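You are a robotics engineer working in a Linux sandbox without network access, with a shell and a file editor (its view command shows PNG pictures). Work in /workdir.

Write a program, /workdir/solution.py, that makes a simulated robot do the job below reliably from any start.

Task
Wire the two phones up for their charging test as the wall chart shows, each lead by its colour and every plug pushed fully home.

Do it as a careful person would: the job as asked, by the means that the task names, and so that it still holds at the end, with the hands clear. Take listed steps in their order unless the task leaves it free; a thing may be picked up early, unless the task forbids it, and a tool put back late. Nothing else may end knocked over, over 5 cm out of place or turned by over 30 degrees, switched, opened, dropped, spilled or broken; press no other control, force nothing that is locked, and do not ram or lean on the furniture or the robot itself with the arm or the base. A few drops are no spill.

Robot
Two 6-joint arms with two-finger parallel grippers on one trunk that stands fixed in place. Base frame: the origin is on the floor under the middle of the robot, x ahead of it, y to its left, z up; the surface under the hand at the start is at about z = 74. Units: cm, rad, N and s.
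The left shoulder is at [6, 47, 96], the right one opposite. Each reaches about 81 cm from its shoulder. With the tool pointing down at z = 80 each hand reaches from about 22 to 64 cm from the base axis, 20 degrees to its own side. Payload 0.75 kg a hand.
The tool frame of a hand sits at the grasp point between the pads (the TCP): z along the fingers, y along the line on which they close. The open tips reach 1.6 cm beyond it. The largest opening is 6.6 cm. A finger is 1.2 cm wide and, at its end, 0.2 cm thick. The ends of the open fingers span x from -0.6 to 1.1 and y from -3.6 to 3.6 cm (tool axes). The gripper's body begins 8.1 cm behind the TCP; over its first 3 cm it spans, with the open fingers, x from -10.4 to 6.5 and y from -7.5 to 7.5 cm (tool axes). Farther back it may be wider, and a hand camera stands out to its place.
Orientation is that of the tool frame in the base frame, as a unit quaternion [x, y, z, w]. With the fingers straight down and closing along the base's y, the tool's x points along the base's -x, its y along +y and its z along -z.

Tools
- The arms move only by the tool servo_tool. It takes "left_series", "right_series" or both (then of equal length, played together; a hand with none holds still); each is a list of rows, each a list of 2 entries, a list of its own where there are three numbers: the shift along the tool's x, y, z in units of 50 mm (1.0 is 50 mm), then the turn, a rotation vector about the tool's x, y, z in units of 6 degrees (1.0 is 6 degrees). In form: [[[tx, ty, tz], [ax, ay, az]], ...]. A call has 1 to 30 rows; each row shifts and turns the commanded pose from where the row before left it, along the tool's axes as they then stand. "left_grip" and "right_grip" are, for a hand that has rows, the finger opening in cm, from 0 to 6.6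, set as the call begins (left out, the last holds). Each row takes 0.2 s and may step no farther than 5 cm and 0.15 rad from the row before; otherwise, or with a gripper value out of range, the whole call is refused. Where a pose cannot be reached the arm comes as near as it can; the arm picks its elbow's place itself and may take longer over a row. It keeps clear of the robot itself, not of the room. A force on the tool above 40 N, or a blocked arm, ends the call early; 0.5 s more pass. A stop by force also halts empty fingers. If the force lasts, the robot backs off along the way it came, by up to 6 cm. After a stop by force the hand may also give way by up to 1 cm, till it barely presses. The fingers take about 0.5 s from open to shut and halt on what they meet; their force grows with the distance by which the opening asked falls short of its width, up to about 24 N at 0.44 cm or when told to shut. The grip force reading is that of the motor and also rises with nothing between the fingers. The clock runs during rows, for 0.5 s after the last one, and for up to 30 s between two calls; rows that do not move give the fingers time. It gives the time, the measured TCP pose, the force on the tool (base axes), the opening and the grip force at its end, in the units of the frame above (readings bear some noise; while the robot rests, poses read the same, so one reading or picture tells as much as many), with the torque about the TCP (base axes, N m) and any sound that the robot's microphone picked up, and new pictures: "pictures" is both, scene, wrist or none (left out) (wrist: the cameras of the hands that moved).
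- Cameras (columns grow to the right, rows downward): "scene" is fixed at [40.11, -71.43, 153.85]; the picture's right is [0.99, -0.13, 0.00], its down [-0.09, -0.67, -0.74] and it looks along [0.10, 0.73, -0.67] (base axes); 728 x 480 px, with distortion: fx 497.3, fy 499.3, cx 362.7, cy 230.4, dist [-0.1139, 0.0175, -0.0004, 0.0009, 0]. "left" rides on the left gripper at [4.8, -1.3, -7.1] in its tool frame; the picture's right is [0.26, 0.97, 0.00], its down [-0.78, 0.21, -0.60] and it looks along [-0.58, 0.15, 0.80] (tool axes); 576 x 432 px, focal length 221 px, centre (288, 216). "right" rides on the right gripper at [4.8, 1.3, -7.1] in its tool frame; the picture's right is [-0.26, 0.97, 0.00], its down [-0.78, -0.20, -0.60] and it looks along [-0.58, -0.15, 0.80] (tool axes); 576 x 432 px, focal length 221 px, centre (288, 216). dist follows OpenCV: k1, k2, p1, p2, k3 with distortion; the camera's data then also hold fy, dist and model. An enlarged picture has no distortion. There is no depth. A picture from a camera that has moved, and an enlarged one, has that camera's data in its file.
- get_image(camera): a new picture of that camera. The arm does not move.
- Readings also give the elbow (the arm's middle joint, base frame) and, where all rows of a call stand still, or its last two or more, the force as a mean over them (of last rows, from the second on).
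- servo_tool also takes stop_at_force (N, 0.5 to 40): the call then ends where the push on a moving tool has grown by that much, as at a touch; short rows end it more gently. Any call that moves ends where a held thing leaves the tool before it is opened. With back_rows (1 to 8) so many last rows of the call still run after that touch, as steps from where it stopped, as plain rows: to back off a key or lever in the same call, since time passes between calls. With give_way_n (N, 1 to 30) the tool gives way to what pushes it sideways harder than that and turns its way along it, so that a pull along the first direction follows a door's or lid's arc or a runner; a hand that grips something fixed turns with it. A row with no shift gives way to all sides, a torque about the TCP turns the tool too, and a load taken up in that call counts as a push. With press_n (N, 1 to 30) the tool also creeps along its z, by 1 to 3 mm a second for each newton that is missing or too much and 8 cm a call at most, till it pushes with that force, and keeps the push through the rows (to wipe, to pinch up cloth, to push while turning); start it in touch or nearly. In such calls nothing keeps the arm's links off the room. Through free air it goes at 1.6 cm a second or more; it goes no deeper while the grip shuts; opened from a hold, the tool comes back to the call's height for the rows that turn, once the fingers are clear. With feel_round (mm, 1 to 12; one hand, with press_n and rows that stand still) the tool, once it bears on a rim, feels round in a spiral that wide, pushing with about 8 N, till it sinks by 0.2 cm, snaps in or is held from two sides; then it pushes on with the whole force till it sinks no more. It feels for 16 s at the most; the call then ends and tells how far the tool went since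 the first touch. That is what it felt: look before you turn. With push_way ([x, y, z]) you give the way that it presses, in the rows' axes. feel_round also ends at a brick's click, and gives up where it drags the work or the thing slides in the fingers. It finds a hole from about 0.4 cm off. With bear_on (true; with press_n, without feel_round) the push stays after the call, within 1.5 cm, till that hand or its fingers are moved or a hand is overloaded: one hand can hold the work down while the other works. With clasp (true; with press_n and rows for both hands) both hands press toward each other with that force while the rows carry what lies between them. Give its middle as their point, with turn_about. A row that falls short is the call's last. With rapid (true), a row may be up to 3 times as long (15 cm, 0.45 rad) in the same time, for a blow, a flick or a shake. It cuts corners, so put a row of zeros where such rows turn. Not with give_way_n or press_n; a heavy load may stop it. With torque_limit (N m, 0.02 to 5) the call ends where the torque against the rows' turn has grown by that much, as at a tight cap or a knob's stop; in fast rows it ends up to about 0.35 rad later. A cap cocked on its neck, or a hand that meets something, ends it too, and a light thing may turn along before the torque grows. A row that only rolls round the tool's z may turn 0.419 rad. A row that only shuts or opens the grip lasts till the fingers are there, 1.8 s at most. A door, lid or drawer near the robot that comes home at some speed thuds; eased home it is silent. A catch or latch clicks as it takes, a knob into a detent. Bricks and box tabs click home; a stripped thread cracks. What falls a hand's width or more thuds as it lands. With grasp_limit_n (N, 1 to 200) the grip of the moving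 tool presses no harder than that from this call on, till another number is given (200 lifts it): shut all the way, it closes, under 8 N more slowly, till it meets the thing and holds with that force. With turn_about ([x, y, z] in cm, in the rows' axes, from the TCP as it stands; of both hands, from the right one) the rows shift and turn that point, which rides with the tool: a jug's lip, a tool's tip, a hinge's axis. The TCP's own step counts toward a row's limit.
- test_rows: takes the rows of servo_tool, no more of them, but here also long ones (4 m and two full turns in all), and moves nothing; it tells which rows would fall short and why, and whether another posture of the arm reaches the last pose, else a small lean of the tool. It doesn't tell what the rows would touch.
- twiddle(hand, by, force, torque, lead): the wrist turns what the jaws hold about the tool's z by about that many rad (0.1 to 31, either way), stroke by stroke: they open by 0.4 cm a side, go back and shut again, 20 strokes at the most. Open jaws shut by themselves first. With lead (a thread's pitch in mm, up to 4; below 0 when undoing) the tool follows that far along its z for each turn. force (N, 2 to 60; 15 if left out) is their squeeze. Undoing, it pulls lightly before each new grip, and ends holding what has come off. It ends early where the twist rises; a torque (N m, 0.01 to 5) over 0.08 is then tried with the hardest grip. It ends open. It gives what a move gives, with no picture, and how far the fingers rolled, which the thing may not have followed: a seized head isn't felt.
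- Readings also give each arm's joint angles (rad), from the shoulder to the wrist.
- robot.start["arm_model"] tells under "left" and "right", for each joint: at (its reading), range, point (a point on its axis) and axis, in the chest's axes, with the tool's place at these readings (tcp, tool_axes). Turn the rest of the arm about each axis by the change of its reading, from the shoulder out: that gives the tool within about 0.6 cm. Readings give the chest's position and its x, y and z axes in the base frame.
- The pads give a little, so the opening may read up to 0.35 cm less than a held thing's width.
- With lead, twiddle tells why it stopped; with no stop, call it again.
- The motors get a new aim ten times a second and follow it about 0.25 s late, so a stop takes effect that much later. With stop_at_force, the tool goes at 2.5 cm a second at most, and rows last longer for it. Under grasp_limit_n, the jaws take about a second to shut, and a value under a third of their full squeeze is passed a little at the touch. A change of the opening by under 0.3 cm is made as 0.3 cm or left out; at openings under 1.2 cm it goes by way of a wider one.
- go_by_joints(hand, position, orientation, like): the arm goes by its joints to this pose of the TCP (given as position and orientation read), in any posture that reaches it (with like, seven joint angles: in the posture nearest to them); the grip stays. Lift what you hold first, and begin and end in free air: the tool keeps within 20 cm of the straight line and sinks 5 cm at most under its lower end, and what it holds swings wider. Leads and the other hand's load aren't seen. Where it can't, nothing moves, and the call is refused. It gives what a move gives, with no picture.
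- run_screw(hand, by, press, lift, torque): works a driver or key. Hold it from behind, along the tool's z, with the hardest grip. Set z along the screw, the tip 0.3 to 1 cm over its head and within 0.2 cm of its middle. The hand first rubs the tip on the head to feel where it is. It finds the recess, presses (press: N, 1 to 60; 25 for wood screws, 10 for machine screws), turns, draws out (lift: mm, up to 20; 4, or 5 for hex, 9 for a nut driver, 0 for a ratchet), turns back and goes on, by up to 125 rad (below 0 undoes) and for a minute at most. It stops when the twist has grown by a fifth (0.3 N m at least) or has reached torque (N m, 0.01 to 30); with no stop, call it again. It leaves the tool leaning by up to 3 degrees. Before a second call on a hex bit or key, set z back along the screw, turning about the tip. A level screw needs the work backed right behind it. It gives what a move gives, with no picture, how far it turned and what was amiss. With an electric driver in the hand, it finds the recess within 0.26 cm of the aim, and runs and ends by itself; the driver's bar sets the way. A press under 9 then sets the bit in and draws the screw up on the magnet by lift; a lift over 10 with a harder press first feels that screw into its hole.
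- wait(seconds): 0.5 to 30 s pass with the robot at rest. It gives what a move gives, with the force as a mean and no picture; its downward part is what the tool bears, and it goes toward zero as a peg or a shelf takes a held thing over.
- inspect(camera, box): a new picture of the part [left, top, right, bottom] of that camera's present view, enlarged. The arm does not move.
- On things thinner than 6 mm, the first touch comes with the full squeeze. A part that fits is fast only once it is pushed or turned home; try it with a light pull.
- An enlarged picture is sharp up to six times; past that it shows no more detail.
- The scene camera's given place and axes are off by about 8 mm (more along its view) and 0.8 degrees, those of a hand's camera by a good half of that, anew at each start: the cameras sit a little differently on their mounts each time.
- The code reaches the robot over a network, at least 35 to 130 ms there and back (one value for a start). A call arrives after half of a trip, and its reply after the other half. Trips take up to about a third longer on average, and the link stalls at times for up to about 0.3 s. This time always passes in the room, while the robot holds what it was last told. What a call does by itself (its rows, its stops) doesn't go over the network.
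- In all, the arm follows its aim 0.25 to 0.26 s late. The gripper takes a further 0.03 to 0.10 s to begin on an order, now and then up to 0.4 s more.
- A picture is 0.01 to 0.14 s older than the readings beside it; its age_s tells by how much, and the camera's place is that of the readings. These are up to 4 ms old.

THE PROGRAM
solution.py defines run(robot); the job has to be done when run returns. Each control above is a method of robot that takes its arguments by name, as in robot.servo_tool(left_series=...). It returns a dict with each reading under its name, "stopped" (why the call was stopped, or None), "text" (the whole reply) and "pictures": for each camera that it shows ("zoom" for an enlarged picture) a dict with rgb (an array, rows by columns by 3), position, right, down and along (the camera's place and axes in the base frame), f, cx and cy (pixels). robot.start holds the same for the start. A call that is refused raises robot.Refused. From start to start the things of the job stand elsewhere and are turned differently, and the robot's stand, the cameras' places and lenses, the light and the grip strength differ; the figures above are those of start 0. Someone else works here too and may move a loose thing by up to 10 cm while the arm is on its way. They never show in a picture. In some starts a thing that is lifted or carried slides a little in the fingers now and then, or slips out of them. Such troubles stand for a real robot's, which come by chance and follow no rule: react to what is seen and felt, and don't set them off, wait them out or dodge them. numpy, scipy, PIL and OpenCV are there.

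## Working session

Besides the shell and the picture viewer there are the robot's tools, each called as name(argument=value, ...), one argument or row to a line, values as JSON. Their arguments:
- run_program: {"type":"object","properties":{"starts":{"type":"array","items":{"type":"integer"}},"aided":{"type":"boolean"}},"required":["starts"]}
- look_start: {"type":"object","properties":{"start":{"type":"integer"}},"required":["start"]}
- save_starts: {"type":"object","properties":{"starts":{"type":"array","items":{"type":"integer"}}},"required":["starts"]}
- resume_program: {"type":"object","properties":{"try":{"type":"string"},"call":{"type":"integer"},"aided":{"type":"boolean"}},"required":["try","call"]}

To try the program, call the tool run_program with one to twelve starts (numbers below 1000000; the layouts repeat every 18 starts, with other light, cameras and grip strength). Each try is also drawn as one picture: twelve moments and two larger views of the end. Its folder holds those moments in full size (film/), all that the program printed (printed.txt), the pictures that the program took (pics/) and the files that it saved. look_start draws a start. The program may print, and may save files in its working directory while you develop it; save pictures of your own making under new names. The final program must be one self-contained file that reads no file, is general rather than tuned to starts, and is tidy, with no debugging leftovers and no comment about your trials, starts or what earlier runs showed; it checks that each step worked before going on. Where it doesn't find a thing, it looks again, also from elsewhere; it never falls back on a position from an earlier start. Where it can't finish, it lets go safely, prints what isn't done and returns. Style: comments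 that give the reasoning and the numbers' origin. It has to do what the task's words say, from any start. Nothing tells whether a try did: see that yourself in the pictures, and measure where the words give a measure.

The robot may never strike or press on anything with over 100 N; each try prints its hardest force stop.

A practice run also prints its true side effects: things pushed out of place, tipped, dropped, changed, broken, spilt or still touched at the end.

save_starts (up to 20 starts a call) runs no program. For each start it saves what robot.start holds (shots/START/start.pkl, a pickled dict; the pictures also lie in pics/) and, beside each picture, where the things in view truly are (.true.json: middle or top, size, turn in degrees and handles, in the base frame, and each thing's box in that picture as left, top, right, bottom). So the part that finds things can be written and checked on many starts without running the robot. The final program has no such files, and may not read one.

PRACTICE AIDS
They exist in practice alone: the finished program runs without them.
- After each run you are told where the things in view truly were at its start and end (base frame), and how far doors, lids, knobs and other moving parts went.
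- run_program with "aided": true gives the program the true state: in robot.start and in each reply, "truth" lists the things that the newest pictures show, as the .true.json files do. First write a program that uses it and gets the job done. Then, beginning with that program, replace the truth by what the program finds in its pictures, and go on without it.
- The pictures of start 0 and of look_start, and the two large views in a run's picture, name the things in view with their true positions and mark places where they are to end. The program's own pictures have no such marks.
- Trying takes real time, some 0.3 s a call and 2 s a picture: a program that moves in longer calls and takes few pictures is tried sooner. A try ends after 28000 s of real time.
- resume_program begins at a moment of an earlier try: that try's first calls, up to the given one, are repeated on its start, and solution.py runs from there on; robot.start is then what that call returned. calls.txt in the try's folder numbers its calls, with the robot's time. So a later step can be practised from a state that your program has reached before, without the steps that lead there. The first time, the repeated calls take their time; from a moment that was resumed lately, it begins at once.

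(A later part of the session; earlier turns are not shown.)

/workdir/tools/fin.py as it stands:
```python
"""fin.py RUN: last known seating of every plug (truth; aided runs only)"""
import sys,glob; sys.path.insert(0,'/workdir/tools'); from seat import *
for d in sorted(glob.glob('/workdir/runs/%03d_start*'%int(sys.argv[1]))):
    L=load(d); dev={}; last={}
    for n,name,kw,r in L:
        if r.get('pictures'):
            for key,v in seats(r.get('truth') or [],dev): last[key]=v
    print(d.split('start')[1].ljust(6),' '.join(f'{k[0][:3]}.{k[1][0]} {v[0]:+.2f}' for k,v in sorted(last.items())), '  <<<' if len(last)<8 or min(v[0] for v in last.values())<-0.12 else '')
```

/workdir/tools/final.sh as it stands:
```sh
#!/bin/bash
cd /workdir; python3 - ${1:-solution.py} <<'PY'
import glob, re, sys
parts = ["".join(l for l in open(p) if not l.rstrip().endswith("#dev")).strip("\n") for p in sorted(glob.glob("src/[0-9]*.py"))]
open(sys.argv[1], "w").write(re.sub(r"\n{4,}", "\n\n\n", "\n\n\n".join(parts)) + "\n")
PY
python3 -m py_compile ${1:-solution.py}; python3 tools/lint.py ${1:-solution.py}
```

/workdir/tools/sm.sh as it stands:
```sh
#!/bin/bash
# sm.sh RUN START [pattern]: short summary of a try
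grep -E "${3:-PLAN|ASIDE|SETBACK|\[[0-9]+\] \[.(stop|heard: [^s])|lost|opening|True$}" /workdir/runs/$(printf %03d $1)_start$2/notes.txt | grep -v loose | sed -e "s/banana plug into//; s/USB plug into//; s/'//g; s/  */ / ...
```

run_program(
  starts=[12606,12624,12608,12609,12610,12611,12612,12613,12614,12615,12616,12617],
  aided=true,
)

```text
start 12606: the program ran to its end; ended at 888 s after 552 calls; force stops 0; side effects: none; picture: runs/058_start12606/film.png
truly, at the start (base frame, cm): red lead middle [31.5, -3.6, 74.3]; red banana plug middle [41.5, 5.6, 74.5], turned -62.0 degrees; red banana plug middle [42.5, -2.0, 74.6], turned -56.0 degrees; black lead middle [36.0, 22.8, 74.3]; black banana plug middle [46.5, 29.5, 74.5], turned -76.0 degrees; black banana plug middle [48.4, 21.7, 74.5], turned -76.0 degrees; blue lead middle [31.6, -8.0, 74.3]; blue wide usb plug middle [44.6, -8.5, 74.5], turned -105.0 degrees; blue small usb plug middle [40.2, -14.7, 74.4], turned -105.0 degrees; white lead middle [28.6, -32.8, 74.2]; white wide usb plug middle [37.7, -24.8, 74.5], turned -68.0 degrees; white small usb plug middle [40.7, -32.3, 74.4], turned -68.0 degrees; charge meter middle [58.0, 0.5, 78.8], turned -90.0 degrees; phone holder middle [57.7, -25.0, 76.3], turned -90.0 degrees; bench supply middle [67.1, 19.1, 81.5], turned -93.0 degrees
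truly, at the end (base frame, cm): red lead middle [42.2, 12.3, 76.0]; red banana plug middle [56.4, 16.7, 78.0], turned -93.0 degrees; red banana plug middle [49.9, 3.5, 78.0], turned -90.0 degrees; black lead middle [42.4, 17.3, 76.0]; black banana plug middle [56.7, 22.7, 78.0], turned -93.0 degrees; black banana plug middle [50.0, 8.0, 78.0], turned -90.0 degrees; blue lead middle [39.3, -18.5, 76.0]; blue wide usb plug middle [49.6, -7.0, 78.0], turned -89.0 degrees; blue small usb plug middle [48.7, -30.5, 78.0], turned -91.0 degrees; white lead middle [38.6, -10.1, 76.0]; white wide usb plug middle [49.7, -2.3, 78.0], turned -90.0 degrees; white small usb plug middle [48.8, -19.5, 78.0], turned -90.0 degrees; phone holder middle [57.7, -25.0, 76.3], turned -90.0 degrees

start 12624: the program ran to its end; ended at 887 s after 555 calls; force stops 0; side effects: none; picture: runs/058_start12624/film.png
truly, at the start (base frame, cm): red lead middle [31.5, -3.6, 74.3]; red banana plug middle [41.5, 5.6, 74.5], turned -62.0 degrees; red banana plug middle [42.5, -2.0, 74.6], turned -56.0 degrees; black lead middle [36.0, 22.8, 74.3]; black banana plug middle [46.5, 29.5, 74.5], turned -76.0 degrees; black banana plug middle [48.4, 21.7, 74.5], turned -76.0 degrees; blue lead middle [31.6, -8.0, 74.3]; blue wide usb plug middle [44.6, -8.5, 74.5], turned -105.0 degrees; blue small usb plug middle [40.2, -14.7, 74.4], turned -105.0 degrees; white lead middle [28.6, -32.8, 74.2]; white wide usb plug middle [37.7, -24.8, 74.5], turned -68.0 degrees; white small usb plug middle [40.7, -32.3, 74.4], turned -68.0 degrees; charge meter middle [58.0, 0.5, 78.8], turned -90.0 degrees; bench supply middle [67.1, 19.1, 81.5], turned -93.0 degrees
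truly, at the end (base frame, cm): red lead middle [42.2, 12.3, 76.0]; red banana plug middle [56.4, 16.7, 78.0], turned -93.0 degrees; red banana plug middle [50.0, 3.5, 78.0], turned -90.0 degrees; black lead middle [42.5, 17.4, 76.1]; black banana plug middle [56.7, 22.8, 78.0], turned -94.0 degrees; black banana plug middle [50.0, 8.0, 78.0], turned -90.0 degrees; blue lead middle [39.3, -18.5, 76.0]; blue wide usb plug middle [49.7, -7.0, 78.0], turned -90.0 degrees; blue small usb plug middle [48.7, -30.5, 78.0], turned -91.0 degrees; white lead middle [38.6, -10.1, 76.1]; white wide usb plug middle [49.7, -2.3, 78.0], turned -90.0 degrees; white small usb plug middle [48.8, -19.5, 78.1], turned -90.0 degrees; phone holder middle [57.7, -25.0, 76.3], turned -90.0 degrees

start 12608: the program ran to its end; ended at 792 s after 509 calls; force stops 0; side effects: none; picture: runs/058_start12608/film.png
truly, at the start (base frame, cm): red lead middle [36.1, 14.1, 74.3]; red banana plug middle [48.4, 16.0, 74.5], turned -100.0 degrees; red banana plug middle [47.0, 8.1, 74.5], turned -100.0 degrees; black lead middle [34.7, 27.6, 74.3]; black banana plug middle [45.8, 33.4, 74.5], turned -81.0 degrees; black banana plug middle [47.0, 25.5, 74.5], turned -81.0 degrees; blue lead middle [33.9, -2.7, 74.2]; blue wide usb plug middle [46.0, -3.7, 74.5], turned -114.0 degrees; blue small usb plug middle [42.8, -11.0, 74.4], turned -114.0 degrees; white lead middle [34.5, -16.9, 74.2]; white wide usb plug middle [46.3, -19.3, 74.5], turned -121.0 degrees; white small usb plug middle [42.2, -26.2, 74.4], turned -121.0 degrees; phone holder middle [61.8, -19.2, 76.3], turned -95.0 degrees; charge meter middle [62.0, 5.1, 78.8], turned -85.0 degrees
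truly, at the end (base frame, cm): red lead middle [43.8, 13.9, 76.1]; red banana plug middle [56.7, 20.5, 78.0], turned -82.0 degrees; red banana plug middle [53.7, 7.3, 78.0], turned -85.0 degrees; black lead middle [43.3, 18.9, 76.1]; black banana plug middle [55.8, 26.5, 78.0], turned -81.0 degrees; black banana plug middle [53.3, 11.8, 78.0], turned -85.0 degrees; blue lead middle [43.1, -13.1, 76.0]; blue wide usb plug middle [54.4, -3.2, 78.0], turned -85.0 degrees; blue small usb plug middle [52.5, -24.0, 78.0], turned -96.0 degrees; white lead middle [42.8, -5.0, 76.1]; white wide usb plug middle [54.0, 1.5, 78.0], turned -85.0 degrees; white small usb plug middle [53.3, -13.1, 78.0], turned -94.0 degrees

start 12609: the program ran to its end; ended at 807 s after 505 calls; force stops 0; side effects: none; picture: runs/058_start12609/film.png
truly, at the start (base frame, cm): red lead middle [34.3, 10.0, 74.3]; red banana plug middle [46.5, 12.7, 74.5], turned -96.0 degrees; red banana plug middle [45.7, 4.7, 74.5], turned -96.0 degrees; black lead middle [25.3, 27.8, 74.3]; black banana plug middle [36.1, 34.1, 74.5], turned -78.0 degrees; black banana plug middle [37.7, 26.3, 74.5], turned -78.0 degrees; blue lead middle [27.2, -0.2, 74.2]; blue wide usb plug middle [39.1, 2.3, 74.5], turned -98.0 degrees; blue small usb plug middle [38.0, -5.6, 74.4], turned -98.0 degrees; white lead middle [28.0, -18.9, 74.2]; white wide usb plug middle [38.7, -13.4, 74.5], turned -82.0 degrees; white small usb plug middle [39.9, -21.4, 74.4], turned -82.0 degrees; charge meter middle [59.3, 11.1, 78.8], turned -89.0 degrees; bench supply middle [66.7, 31.6, 81.5], turned -79.0 degrees; phone holder middle [65.4, -14.4, 76.3], turned -94.0 degrees
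truly, at the end (base frame, cm): red lead middle [43.7, 20.1, 78.5]; red banana plug middle [56.9, 26.6, 78.0], turned -79.0 degrees; red banana plug middle [51.2, 13.9, 78.0], turned -89.0 degrees; black lead middle [42.2, 26.3, 76.0]; black banana plug middle [55.7, 32.5, 78.0], turned -79.0 degrees; black banana plug middle [51.1, 18.4, 78.0], turned -89.0 degrees; blue lead middle [43.7, -8.7, 76.0]; blue wide usb plug middle [51.1, 3.4, 78.0], turned -88.0 degrees; blue small usb plug middle [56.1, -19.2, 78.0], turned -94.0 degrees; white lead middle [43.4, -1.5, 76.2]; white wide usb plug middle [51.0, 8.1, 78.0], turned -88.0 degrees; white small usb plug middle [56.9, -8.2, 78.0], turned -94.0 degrees

start 12610: the program ran to its end; ended at 959 s after 576 calls; force stops 0; side effects: none; picture: runs/058_start12610/film.png
truly, at the start (base frame, cm): red lead middle [33.1, -4.9, 74.4]; red banana plug middle [45.0, -1.0, 74.5], turned -88.0 degrees; red banana plug middle [44.9, -9.0, 74.5], turned -91.0 degrees; black lead middle [31.9, 3.2, 74.4]; black banana plug middle [39.6, 13.0, 74.5], turned -55.0 degrees; black banana plug middle [43.9, 6.2, 74.5], turned -59.0 degrees; blue lead middle [39.6, -24.8, 74.2]; blue wide usb plug middle [49.6, -18.1, 74.5], turned -76.0 degrees; blue small usb plug middle [51.6, -25.8, 74.4], turned -76.0 degrees; white lead middle [37.1, -40.4, 74.2]; white wide usb plug middle [46.1, -32.3, 74.5], turned -67.0 degrees; white small usb plug middle [49.2, -39.6, 74.4], turned -67.0 degrees; charge meter middle [60.6, -10.0, 78.8], turned -90.0 degrees; phone holder middle [65.0, -34.0, 76.3], turned -99.0 degrees; bench supply middle [65.6, 9.9, 81.5], turned -81.0 degrees
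truly, at the end (base frame, cm): red lead middle [42.7, -0.1, 76.2]; red banana plug middle [55.6, 5.4, 78.0], turned -81.0 degrees; red banana plug middle [52.6, -7.0, 78.0], turned -90.0 degrees; black lead middle [42.4, 3.4, 76.0]; black banana plug middle [54.7, 11.3, 78.0], turned -82.0 degrees; black banana plug middle [52.6, -2.5, 78.0], turned -90.0 degrees; blue lead middle [43.5, -28.0, 76.0]; blue wide usb plug middle [52.3, -17.6, 78.0], turned -89.0 degrees; blue small usb plug middle [55.4, -38.2, 78.0], turned -99.0 degrees; white lead middle [43.9, -21.0, 76.2]; white wide usb plug middle [52.3, -12.9, 78.0], turned -89.0 degrees; white small usb plug middle [57.0, -27.3, 78.0], turned -99.0 degrees

start 12611: the program ran to its end; ended at 769 s after 489 calls; force stops 0; side effects: none; picture: runs/058_start12611/film.png
truly, at the start (base frame, cm): red lead middle [32.4, 0.4, 74.3]; red banana plug middle [43.8, 5.5, 74.5], turned -85.0 degrees; red banana plug middle [44.5, -2.5, 74.5], turned -85.0 degrees; black lead middle [31.1, 18.5, 74.3]; black banana plug middle [42.4, 23.7, 74.5], turned -84.0 degrees; black banana plug middle [43.2, 15.7, 74.5], turned -84.0 degrees; blue lead middle [30.5, -18.1, 74.2]; blue wide usb plug middle [37.2, -8.1, 74.5], turned -53.0 degrees; blue small usb plug middle [42.0, -14.5, 74.4], turned -53.0 degrees; white lead middle [31.0, -29.6, 74.2]; white wide usb plug middle [42.4, -25.6, 74.5], turned -90.0 degrees; white small usb plug middle [42.4, -33.6, 74.4], turned -90.0 degrees; bench supply middle [60.6, 22.0, 81.5], turned -70.0 degrees; charge meter middle [57.5, -0.8, 78.8], turned -87.0 degrees
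truly, at the end (base frame, cm): red lead middle [39.2, 7.9, 76.1]; red banana plug middle [51.7, 15.5, 78.0], turned -70.0 degrees; red banana plug middle [49.3, 1.7, 78.0], turned -87.0 degrees; black lead middle [38.1, 12.3, 76.1]; black banana plug middle [49.6, 21.1, 78.0], turned -70.0 degrees; black banana plug middle [49.1, 6.2, 78.0], turned -87.0 degrees; blue lead middle [40.9, -20.3, 76.0]; blue wide usb plug middle [49.7, -8.8, 78.0], turned -86.0 degrees; blue small usb plug middle [52.6, -30.1, 78.0], turned -90.0 degrees; white lead middle [40.1, -12.2, 76.1]; white wide usb plug middle [49.4, -4.1, 78.0], turned -86.0 degrees; white small usb plug middle [52.4, -19.1, 78.0], turned -89.0 degrees; bench supply middle [60.6, 22.0, 81.5], turned -70.0 degrees

start 12612: the program ran to its end; ended at 985 s after 613 calls; force stops 0; side effects: none; picture: runs/058_start12612/film.png
truly, at the start (base frame, cm): red lead middle [33.3, 0.8, 74.3]; red banana plug middle [45.8, 1.4, 74.5], turned -106.0 degrees; red banana plug middle [43.6, -6.3, 74.5], turned -106.0 degrees; black lead middle [30.2, 15.2, 74.3]; black banana plug middle [42.6, 13.4, 74.5], turned -117.0 degrees; black banana plug middle [38.9, 6.3, 74.5], turned -117.0 degrees; blue lead middle [34.3, -22.0, 74.2]; blue wide usb plug middle [43.5, -14.2, 74.5], turned -69.0 degrees; blue small usb plug middle [46.4, -21.6, 74.4], turned -69.0 degrees; white lead middle [32.0, -38.4, 74.2]; white wide usb plug middle [42.7, -32.9, 74.5], turned -82.0 degrees; white small usb plug middle [43.9, -40.8, 74.4], turned -82.0 degrees; charge meter middle [57.7, -8.6, 78.8], turned -88.0 degrees; phone holder middle [63.2, -33.1, 76.3], turned -85.0 degrees; bench supply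 middle [61.3, 13.0, 81.5], turned -79.0 degrees
truly, at the end (base frame, cm): red lead middle [39.1, 0.8, 76.0]; red banana plug middle [51.5, 8.0, 78.0], turned -79.0 degrees; black lead middle [38.6, 5.8, 76.1]; black banana plug middle [50.3, 13.9, 78.0], turned -79.0 degrees; black banana plug middle [49.4, -1.4, 78.0], turned -88.0 degrees; blue lead middle [42.5, -29.0, 76.0]; blue wide usb plug middle [49.6, -16.4, 78.0], turned -88.0 degrees; blue small usb plug middle [54.8, -39.3, 78.0], turned -88.0 degrees; white lead middle [41.2, -21.0, 76.1]; white wide usb plug middle [49.5, -11.7, 78.0], turned -87.0 degrees; white small usb plug middle [53.8, -28.5, 78.1], turned -84.0 degrees; phone holder middle [63.2, -33.1, 76.3], turned -85.0 degrees

start 12613: the program ran to its end; ended at 857 s after 548 calls; force stops 0; side effects: none; picture: runs/058_start12613/film.png
truly, at the start (base frame, cm): red lead middle [31.0, -2.3, 74.3]; red banana plug middle [42.2, 3.4, 74.5], turned -82.0 degrees; red banana plug middle [43.2, -4.4, 74.5], turned -80.0 degrees; black lead middle [31.0, 24.7, 74.3]; black banana plug middle [42.8, 28.7, 74.5], turned -90.0 degrees; black banana plug middle [42.8, 20.7, 74.5], turned -90.0 degrees; blue lead middle [27.5, -11.9, 74.3]; blue wide usb plug middle [38.3, -3.9, 74.5], turned -62.0 degrees; blue small usb plug middle [38.0, -12.1, 74.4], turned -68.0 degrees; white lead middle [30.3, -25.1, 74.2]; white wide usb plug middle [42.4, -25.8, 74.5], turned -113.0 degrees; white small usb plug middle [39.3, -33.2, 74.4], turned -113.0 degrees; charge meter middle [58.0, 0.5, 78.8], turned -90.0 degrees; bench supply middle [65.9, 19.6, 81.5], turned -86.0 degrees; phone holder middle [56.7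, -23.3, 76.3], turned -91.0 degrees
truly, at the end (base frame, cm): red lead middle [41.6, 11.4, 76.4]; red banana plug middle [55.6, 15.8, 78.0], turned -86.0 degrees; red banana plug middle [50.0, 3.5, 78.0], turned -90.0 degrees; black lead middle [41.4, 16.1, 76.0]; black banana plug middle [55.1, 21.8, 78.0], turned -86.0 degrees; black banana plug middle [49.9, 8.0, 78.0], turned -90.0 degrees; blue lead middle [38.5, -17.4, 76.0]; blue wide usb plug middle [49.7, -7.0, 78.0], turned -89.0 degrees; blue small usb plug middle [47.6, -28.6, 78.0], turned -91.0 degrees; white lead middle [38.0, -8.8, 76.0]; white wide usb plug middle [49.7, -2.3, 78.0], turned -90.0 degrees; white small usb plug middle [47.8, -17.7, 78.0], turned -90.0 degrees; phone holder middle [56.7, -23.3, 76.3], turned -91.0 degrees

start 12614: the program ran to its end; ended at 966 s after 594 calls; force stops 0; side effects: none; picture: runs/058_start12614/film.png
truly, at the start (base frame, cm): red lead middle [37.8, 15.5, 74.3]; red banana plug middle [49.5, 19.9, 74.5], turned -88.0 degrees; red banana plug middle [49.7, 11.9, 74.5], turned -88.0 degrees; black lead middle [28.6, 23.4, 74.2]; black banana plug middle [41.2, 24.3, 74.5], turned -104.0 degrees; black banana plug middle [39.0, 16.7, 74.6], turned -103.0 degrees; blue lead middle [32.1, 2.6, 74.2]; blue wide usb plug middle [43.5, 6.6, 74.5], turned -90.0 degrees; blue small usb plug middle [43.5, -1.4, 74.4], turned -90.0 degrees; white lead middle [34.5, -13.7, 74.2]; white wide usb plug middle [46.2, -10.8, 74.5], turned -95.0 degrees; white small usb plug middle [45.5, -18.7, 74.4], turned -95.0 degrees; charge meter middle [62.6, 11.8, 78.8], turned -86.0 degrees; bench supply middle [67.5, 30.4, 81.5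], turned -91.0 degrees
truly, at the end (base frame, cm): red lead middle [44.7, 19.7, 78.0]; red banana plug middle [56.8, 27.6, 78.0], turned -91.0 degrees; red banana plug middle [54.4, 14.2, 78.0], turned -86.0 degrees; black lead middle [44.4, 27.0, 76.1]; black banana plug middle [57.0, 33.6, 78.0], turned -91.0 degrees; black banana plug middle [54.1, 18.6, 78.0], turned -86.0 degrees; blue lead middle [43.6, -7.4, 76.0]; blue wide usb plug middle [54.9, 3.7, 78.0], turned -85.0 degrees; blue small usb plug middle [52.2, -19.3, 78.0], turned -91.0 degrees; white lead middle [42.8, 1.2, 76.0]; white wide usb plug middle [54.5, 8.4, 78.0], turned -85.0 degrees; white small usb plug middle [52.3, -8.3, 78.0], turned -90.0 degrees

start 12615: the program ran to its end; ended at 873 s after 564 calls; force stops 0; side effects: none; picture: runs/058_start12615/film.png
truly, at the start (base frame, cm): red lead middle [33.8, -12.0, 74.3]; red banana plug middle [42.3, -2.9, 74.5], turned -62.0 degrees; red banana plug middle [46.1, -9.9, 74.5], turned -62.0 degrees; black lead middle [33.0, 3.5, 74.3]; black banana plug middle [41.7, 12.4, 74.5], turned -63.0 degrees; black banana plug middle [45.4, 5.3, 74.5], turned -63.0 degrees; blue lead middle [28.7, -24.7, 74.2]; blue wide usb plug middle [38.7, -18.0, 74.5], turned -76.0 degrees; blue small usb plug middle [40.7, -25.8, 74.4], turned -76.0 degrees; white lead middle [26.2, -43.9, 74.2]; white wide usb plug middle [33.4, -34.2, 74.5], turned -56.0 degrees; white small usb plug middle [37.9, -40.8, 74.4], turned -56.0 degrees; charge meter middle [58.0, -9.5, 78.8], turned -90.0 degrees; bench supply middle [68.0, 9.1, 81.5], turned -92.0 degrees; phone holder middle [57.4, -32.8, 76.3], turned -92.0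 degrees
truly, at the end (base frame, cm): red lead middle [42.6, 2.1, 76.3]; red banana plug middle [57.2, 6.5, 78.0], turned -92.0 degrees; red banana plug middle [50.0, -6.5, 78.0], turned -90.0 degrees; black lead middle [43.0, 7.4, 76.0]; black banana plug middle [57.5, 12.5, 78.0], turned -92.0 degrees; black banana plug middle [50.0, -2.0, 78.0], turned -90.0 degrees; blue lead middle [38.7, -27.0, 76.0]; blue wide usb plug middle [49.7, -17.0, 78.0], turned -89.0 degrees; blue small usb plug middle [48.3, -37.9, 78.0], turned -94.0 degrees; white lead middle [38.3, -18.7, 76.0]; white wide usb plug middle [49.7, -12.3, 78.0], turned -89.0 degrees; white small usb plug middle [48.7, -27.0, 78.0], turned -92.0 degrees; phone holder middle [57.4, -32.8, 76.3], turned -92.0 degrees

start 12616: the program ran to its end; ended at 891 s after 559 calls; force stops 0; side effects: none; picture: runs/058_start12616/film.png
truly, at the start (base frame, cm): red lead middle [29.9, 0.9, 74.4]; red banana plug middle [36.8, 10.1, 74.5], turned -63.0 degrees; red banana plug middle [43.3, 3.5, 74.5], turned -63.0 degrees; black lead middle [30.2, 22.8, 74.3]; black banana plug middle [41.4, 28.3, 74.5], turned -82.0 degrees; black banana plug middle [42.5, 20.4, 74.5], turned -82.0 degrees; blue lead middle [26.6, -3.0, 74.3]; blue wide usb plug middle [38.7, -4.1, 74.6], turned -112.0 degrees; blue small usb plug middle [35.3, -11.2, 74.4], turned -114.0 degrees; white lead middle [34.5, -20.6, 74.2]; white wide usb plug middle [46.6, -20.7, 74.5], turned -110.0 degrees; white small usb plug middle [43.9, -28.2, 74.4], turned -110.0 degrees; charge meter middle [58.0, 0.7, 78.8], turned -100.0 degrees; bench supply middle [60.9, 20.6, 81.5], turned -89.0 degrees
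truly, at the end (base frame, cm): red lead middle [39.0, 11.7, 76.0]; red banana plug middle [50.4, 17.4, 78.0], turned -89.0 degrees; red banana plug middle [50.7, 5.0, 78.0], turned -100.0 degrees; black lead middle [39.4, 16.6, 76.2]; black banana plug middle [50.3, 23.4, 78.0], turned -89.0 degrees; black banana plug middle [51.5, 9.5, 78.0], turned -100.0 degrees; blue lead middle [40.7, -16.6, 75.9]; blue wide usb plug middle [48.5, -5.2, 78.0], turned -100.0 degrees; blue small usb plug middle [52.3, -28.4, 78.0], turned -99.0 degrees; white lead middle [41.0, -9.1, 76.1]; white wide usb plug middle [49.4, -0.6, 78.0], turned -100.0 degrees; white small usb plug middle [53.7, -17.5, 78.0], turned -97.0 degrees; bench supply middle [60.9, 20.6, 81.5], turned -89.0 degrees

start 12617: the program ran to its end; ended at 844 s after 560 calls; force stops 0; side effects: none; picture: runs/058_start12617/film.png
truly, at the start (base frame, cm): red lead middle [34.5, 1.5, 74.3]; red banana plug middle [46.4, 5.3, 74.5], turned -91.0 degrees; red banana plug middle [46.3, -2.7, 74.5], turned -91.0 degrees; black lead middle [34.2, 27.6, 74.3]; black banana plug middle [46.7, 26.7, 74.5], turned -113.0 degrees; black banana plug middle [43.6, 19.3, 74.5], turned -113.0 degrees; blue lead middle [34.1, -8.4, 74.4]; blue wide usb plug middle [46.0, -6.1, 74.5], turned -101.0 degrees; blue small usb plug middle [44.4, -13.9, 74.4], turned -101.0 degrees; white lead middle [25.6, -13.5, 74.2]; white wide usb plug middle [37.6, -12.0, 74.5], turned -102.0 degrees; white small usb plug middle [36.0, -19.8, 74.4], turned -102.0 degrees; charge meter middle [58.0, 0.5, 78.8], turned -90.0 degrees; bench supply middle [61.8, 18.7, 81.5], turned -89.0 degrees
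truly, at the end (base frame, cm): red lead middle [39.1, 9.9, 76.0]; red banana plug middle [51.3, 15.4, 78.0], turned -89.0 degrees; red banana plug middle [50.0, 3.5, 78.0], turned -90.0 degrees; black lead middle [39.1, 14.9, 76.1]; black banana plug middle [51.1, 21.5, 78.0], turned -89.0 degrees; black banana plug middle [50.0, 8.0, 78.0], turned -90.0 degrees; blue lead middle [39.1, -15.4, 75.9]; blue wide usb plug middle [49.7, -7.0, 78.0], turned -89.0 degrees; blue small usb plug middle [47.1, -28.5, 78.0], turned -90.0 degrees; white lead middle [38.0, -10.4, 75.9]; white wide usb plug middle [49.6, -2.4, 78.0], turned -89.0 degrees; white small usb plug middle [46.9, -17.6, 78.1], turned -88.0 degrees; phone holder middle [56.0, -22.9, 76.3], turned -89.0 degrees
```

```bash
cd /workdir; for s in 12606 12624 12608 12609 12610 12611 12612 12613 12614 12615 12616 12617; do echo "== $s"; bash tools/sm.sh 58 $s "SETBACK|MISS|DRAW|\[[0-9]+\] \[.(stop|heard: [^s])|lost|opening"; cat runs/058_start$s/printed.txt | grep -i "not done"; done; python3 tools/fin.py 58 2>&1 | tail -30
```

```text
== 12606
== 12624
== 12608
295 L MISS 
306 L MISS 
== 12609
414 L SETBACK black meter MINUS the plug has been pushed aside
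== 12610
== 12611
326 R MISS 
== 12612
== 12613
== 12614
== 12615
== 12616
== 12617
267 L MISS 
12606  bla.m +0.05 bla.s -0.07 blu.h -0.10 blu.m -0.05 red.m -0.05 red.s -0.06 whi.h -0.00 whi.m +0.05 
12608  bla.m -0.03 bla.s +0.01 blu.h +0.05 blu.m +0.06 red.m -0.03 red.s +0.07 whi.h -0.10 whi.m +0.07 
12609  bla.m -0.02 bla.s -0.03 blu.h -0.04 blu.m +0.02 red.m +0.00 red.s +0.03 whi.h -0.01 whi.m -0.00 
12610  bla.m -0.05 bla.s +0.05 blu.h +0.06 blu.m -0.05 red.m -0.05 red.s +0.02 whi.h -0.07 whi.m -0.05 
12611  bla.m -0.07 bla.s -0.04 blu.h +0.00 blu.m +0.04 red.m -0.11 red.s +0.01 whi.h -0.00 whi.m -0.01 
12612  bla.m +0.01 bla.s -0.03 blu.h -0.01 blu.m -0.02 red.m +0.05 red.s +0.03 whi.h -0.06 whi.m +0.05 
12613  bla.m -0.05 bla.s -0.02 blu.h -0.11 blu.m +0.05 red.m +0.05 red.s +0.06 whi.h -0.10 whi.m +0.05 
12614  bla.m -0.05 bla.s +0.05 blu.h -0.10 blu.m +0.00 red.m -0.06 red.s -0.05 whi.h -0.00 whi.m -0.07 
12615  bla.m +0.05 bla.s -0.01 blu.h -0.02 blu.m +0.05 red.m +0.05 red.s -0.10 whi.h +0.00 whi.m +0.05 
12616  bla.m +0.02 bla.s +0.05 blu.h -0.01 blu.m -0.08 red.m +0.02 red.s +0.05 whi.h +0.06 whi.m +0.01 
12617  bla.m +0.05 bla.s -0.05 blu.h -0.10 blu.m +0.05 red.m +0.05 red.s +0.04 whi.h -0.11 whi.m -0.05 
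12624  bla.m +0.05 bla.s -0.08 blu.h -0.10 blu.m +0.05 red.m +0.05 red.s -0.06 whi.h -0.00 whi.m +0.05 
```

View /workdir/runs/058_start12609/film.png

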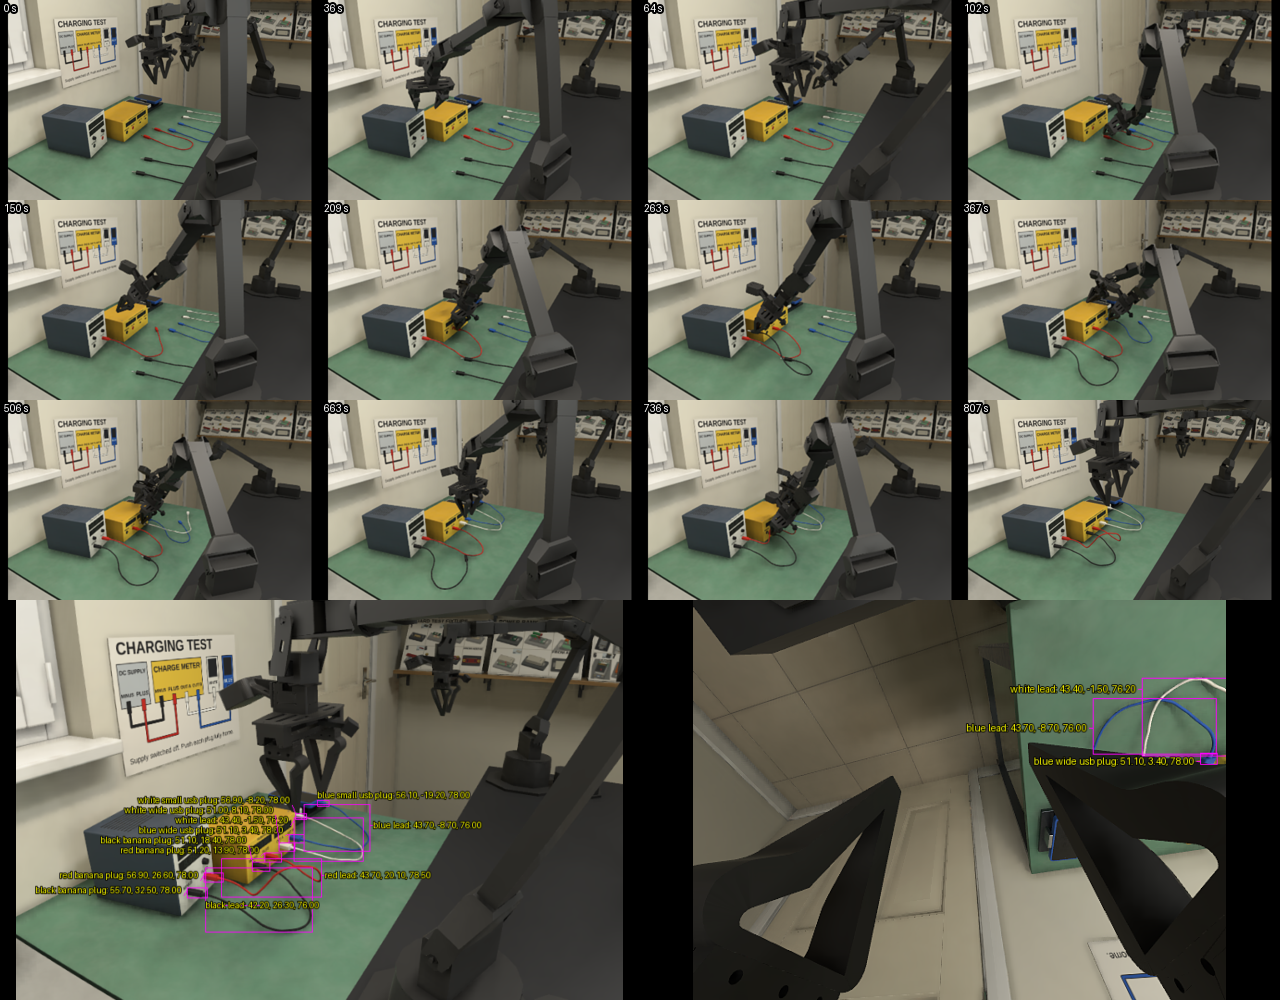

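```bash
cd /workdir && bash tools/sm.sh 58 12609; ls runs/058_start12609/film runs/058_start12614/film; bash tools/sm.sh 58 12614
```

```text
65 L PLAN red supply PLUS 0.71 left 40 0 0.71
97 L push 15 [ 1.35 -0.02 0.04] [-7. -2.81 -2.32] True
109 L PLAN red meter PLUS 0.83 left 64 0 0.88
148 L push 14 [ 1.16 -0.03 0.03] [-6.5 -4.36 -3.08] True
162 L PLAN black supply MINUS 0.72 left 52 0 0.95
194 L push 14 [ 1.33 -0.03 -0.05] [-6.77 -2.25 -2.35] True
212 R PLAN blue wide meter OUT B 0.77 left 46 0 0.77
247 L push 13 [ 0.51 -0.05 0.07] [-6.08 -4.37 -2.93] True
262 R PLAN white wide meter OUT A 0.0 None 0 0 0.97
262 R ASIDE white wide meter OUT A [ 40.04 -13.95 74.48] [0. 0. 7.5] [36. 5. 74.48] [0. 0. 0.6] 64 False
284 R PLAN white wide meter OUT A 0.93 left 58 0 0.97
318 L push 13 [ 0.46 -0. 0.1 ] [-8.55 -2.34 -1.96] True
332 R PLAN blue small holder blue phone 0.92 right 58 0 0.97
361 R push 13 [ 0.29 0.01 -0. ] [-6.47 3.03 -2.49] True
370 R PLAN white small holder white phone 0.88 right 52 0 0.88
398 R push 13 [ 0.43 0.01 -0.04] [-9.48 2.99 -1.64] True
408 L ASIDE black meter MINUS [39.63 25.3 74.55] [ 0. 0. -9.9] [44. 28. 74.55] [0. 0. 0.9] 82 True
414 L SETBACK black meter MINUS the plug has been pushed aside
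424 L PLAN black meter MINUS 0.71 left 52 0 0.8
462 L push 15 [ 1.35 -0.01 0.11] [-8.69 -2.71 -0.65] True
runs/058_start12609/film:
00_0s.png
01_36s.png
02_64s.png
03_102s.png
04_150s.png
05_209s.png
06_263s.png
07_367s.png
08_506s.png
09_663s.png
10_736s.png
11_807s.png

runs/058_start12614/film:
00_0s.png
01_40s.png
02_74s.png
03_116s.png
04_168s.png
05_237s.png
06_370s.png
07_513s.png
08_668s.png
09_781s.png
10_916s.png
11_966s.png
56 R PLAN blue wide meter OUT B 0.29 left 40 0 0.29
97 L push 13 [ 0.51 -0.05 0.06] [-6.42 -4.19 -1. ] True
113 R PLAN white wide meter OUT A 0.0 None 0 0 0.76
113 R ASIDE white wide meter OUT A [ 47.86 -10.72 74.48] [ 0. 0. -5.] [40. 6. 74.48] [0. 0. 4.8] 64 False
134 R PLAN white wide meter OUT A 0.62 left 52 0 0.76
169 L push 13 [0.58 0.01 0.06] [-5.66 -5.42 -2.18] True
194 L PLAN black supply MINUS 0.59 left 52 15 0.77
229 L push 15 [ 1.56 -0.02 -0.05] [-10.44 -1.21 -2.33] True
248 L ASIDE black meter MINUS [40.04 15.39 74.55] [ 0. 0. -63.9] [39. 28. 74.55] [0. 0. 4.6] 64 False
271 L PLAN red meter PLUS 0.86 left 52 0 0.87
309 L push 15 [ 1.4 -0.07 0.05] [-9.65 -3.42 -1.67] True
331 L ASIDE black meter MINUS [39.46 24.58 74.55] [ 0. 0. -59.9] [42. 30. 74.55] [0. 0. 4.6] 64 False
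353 L PLAN red supply PLUS 0.8 left 40 0 0.8
388 L push 15 [1.34 0.03 0. ] [-6.45 -1.88 -2.64] True
399 L PLAN black meter MINUS 0.65 left 52 0 0.78
440 L push 15 [ 1.41 -0.02 0. ] [-10.1 -2.7 -0.83] True
454 R ASIDE white small holder white phone [ 46.68 -18.89 74.41] [ 0. 0. -59.] [ 44. -24. 74.41] [0. 0. 0.1] 64 False
472 R ASIDE white small holder white phone [ 46.83 -20.58 74.41] [ 0. 0. -40.] [ 44. -24. 74.41] [0. 0. 0.1] 64 False
489 R PLAN blue small holder blue phone 0.68 right 58 0 0.97
517 R push 13 [ 0.45 0.01 -0.05] [-6.77 2.87 -0.29] True
525 R PLAN white small holder white phone 0.98 right 58 0 0.97
553 R push 13 [ 0.43 0.02 -0.07] [-8.9 2.43 -0.74] True
```

```bash
cd /workdir && bash tools/final.sh && wc -l solution.py && md5sum solution.py && cp solution.py old/final_059.py && grep -n "note(\|keep(\|open(" solution.py | head; awk 'length > 120' solution.py | head
```

```text
undefined set()
unused [] []
attrs never read set()
self-attrs undefined set()
long []
2322 solution.py
cbc7a0251174c679275832c0840ef9c3  solution.py
```

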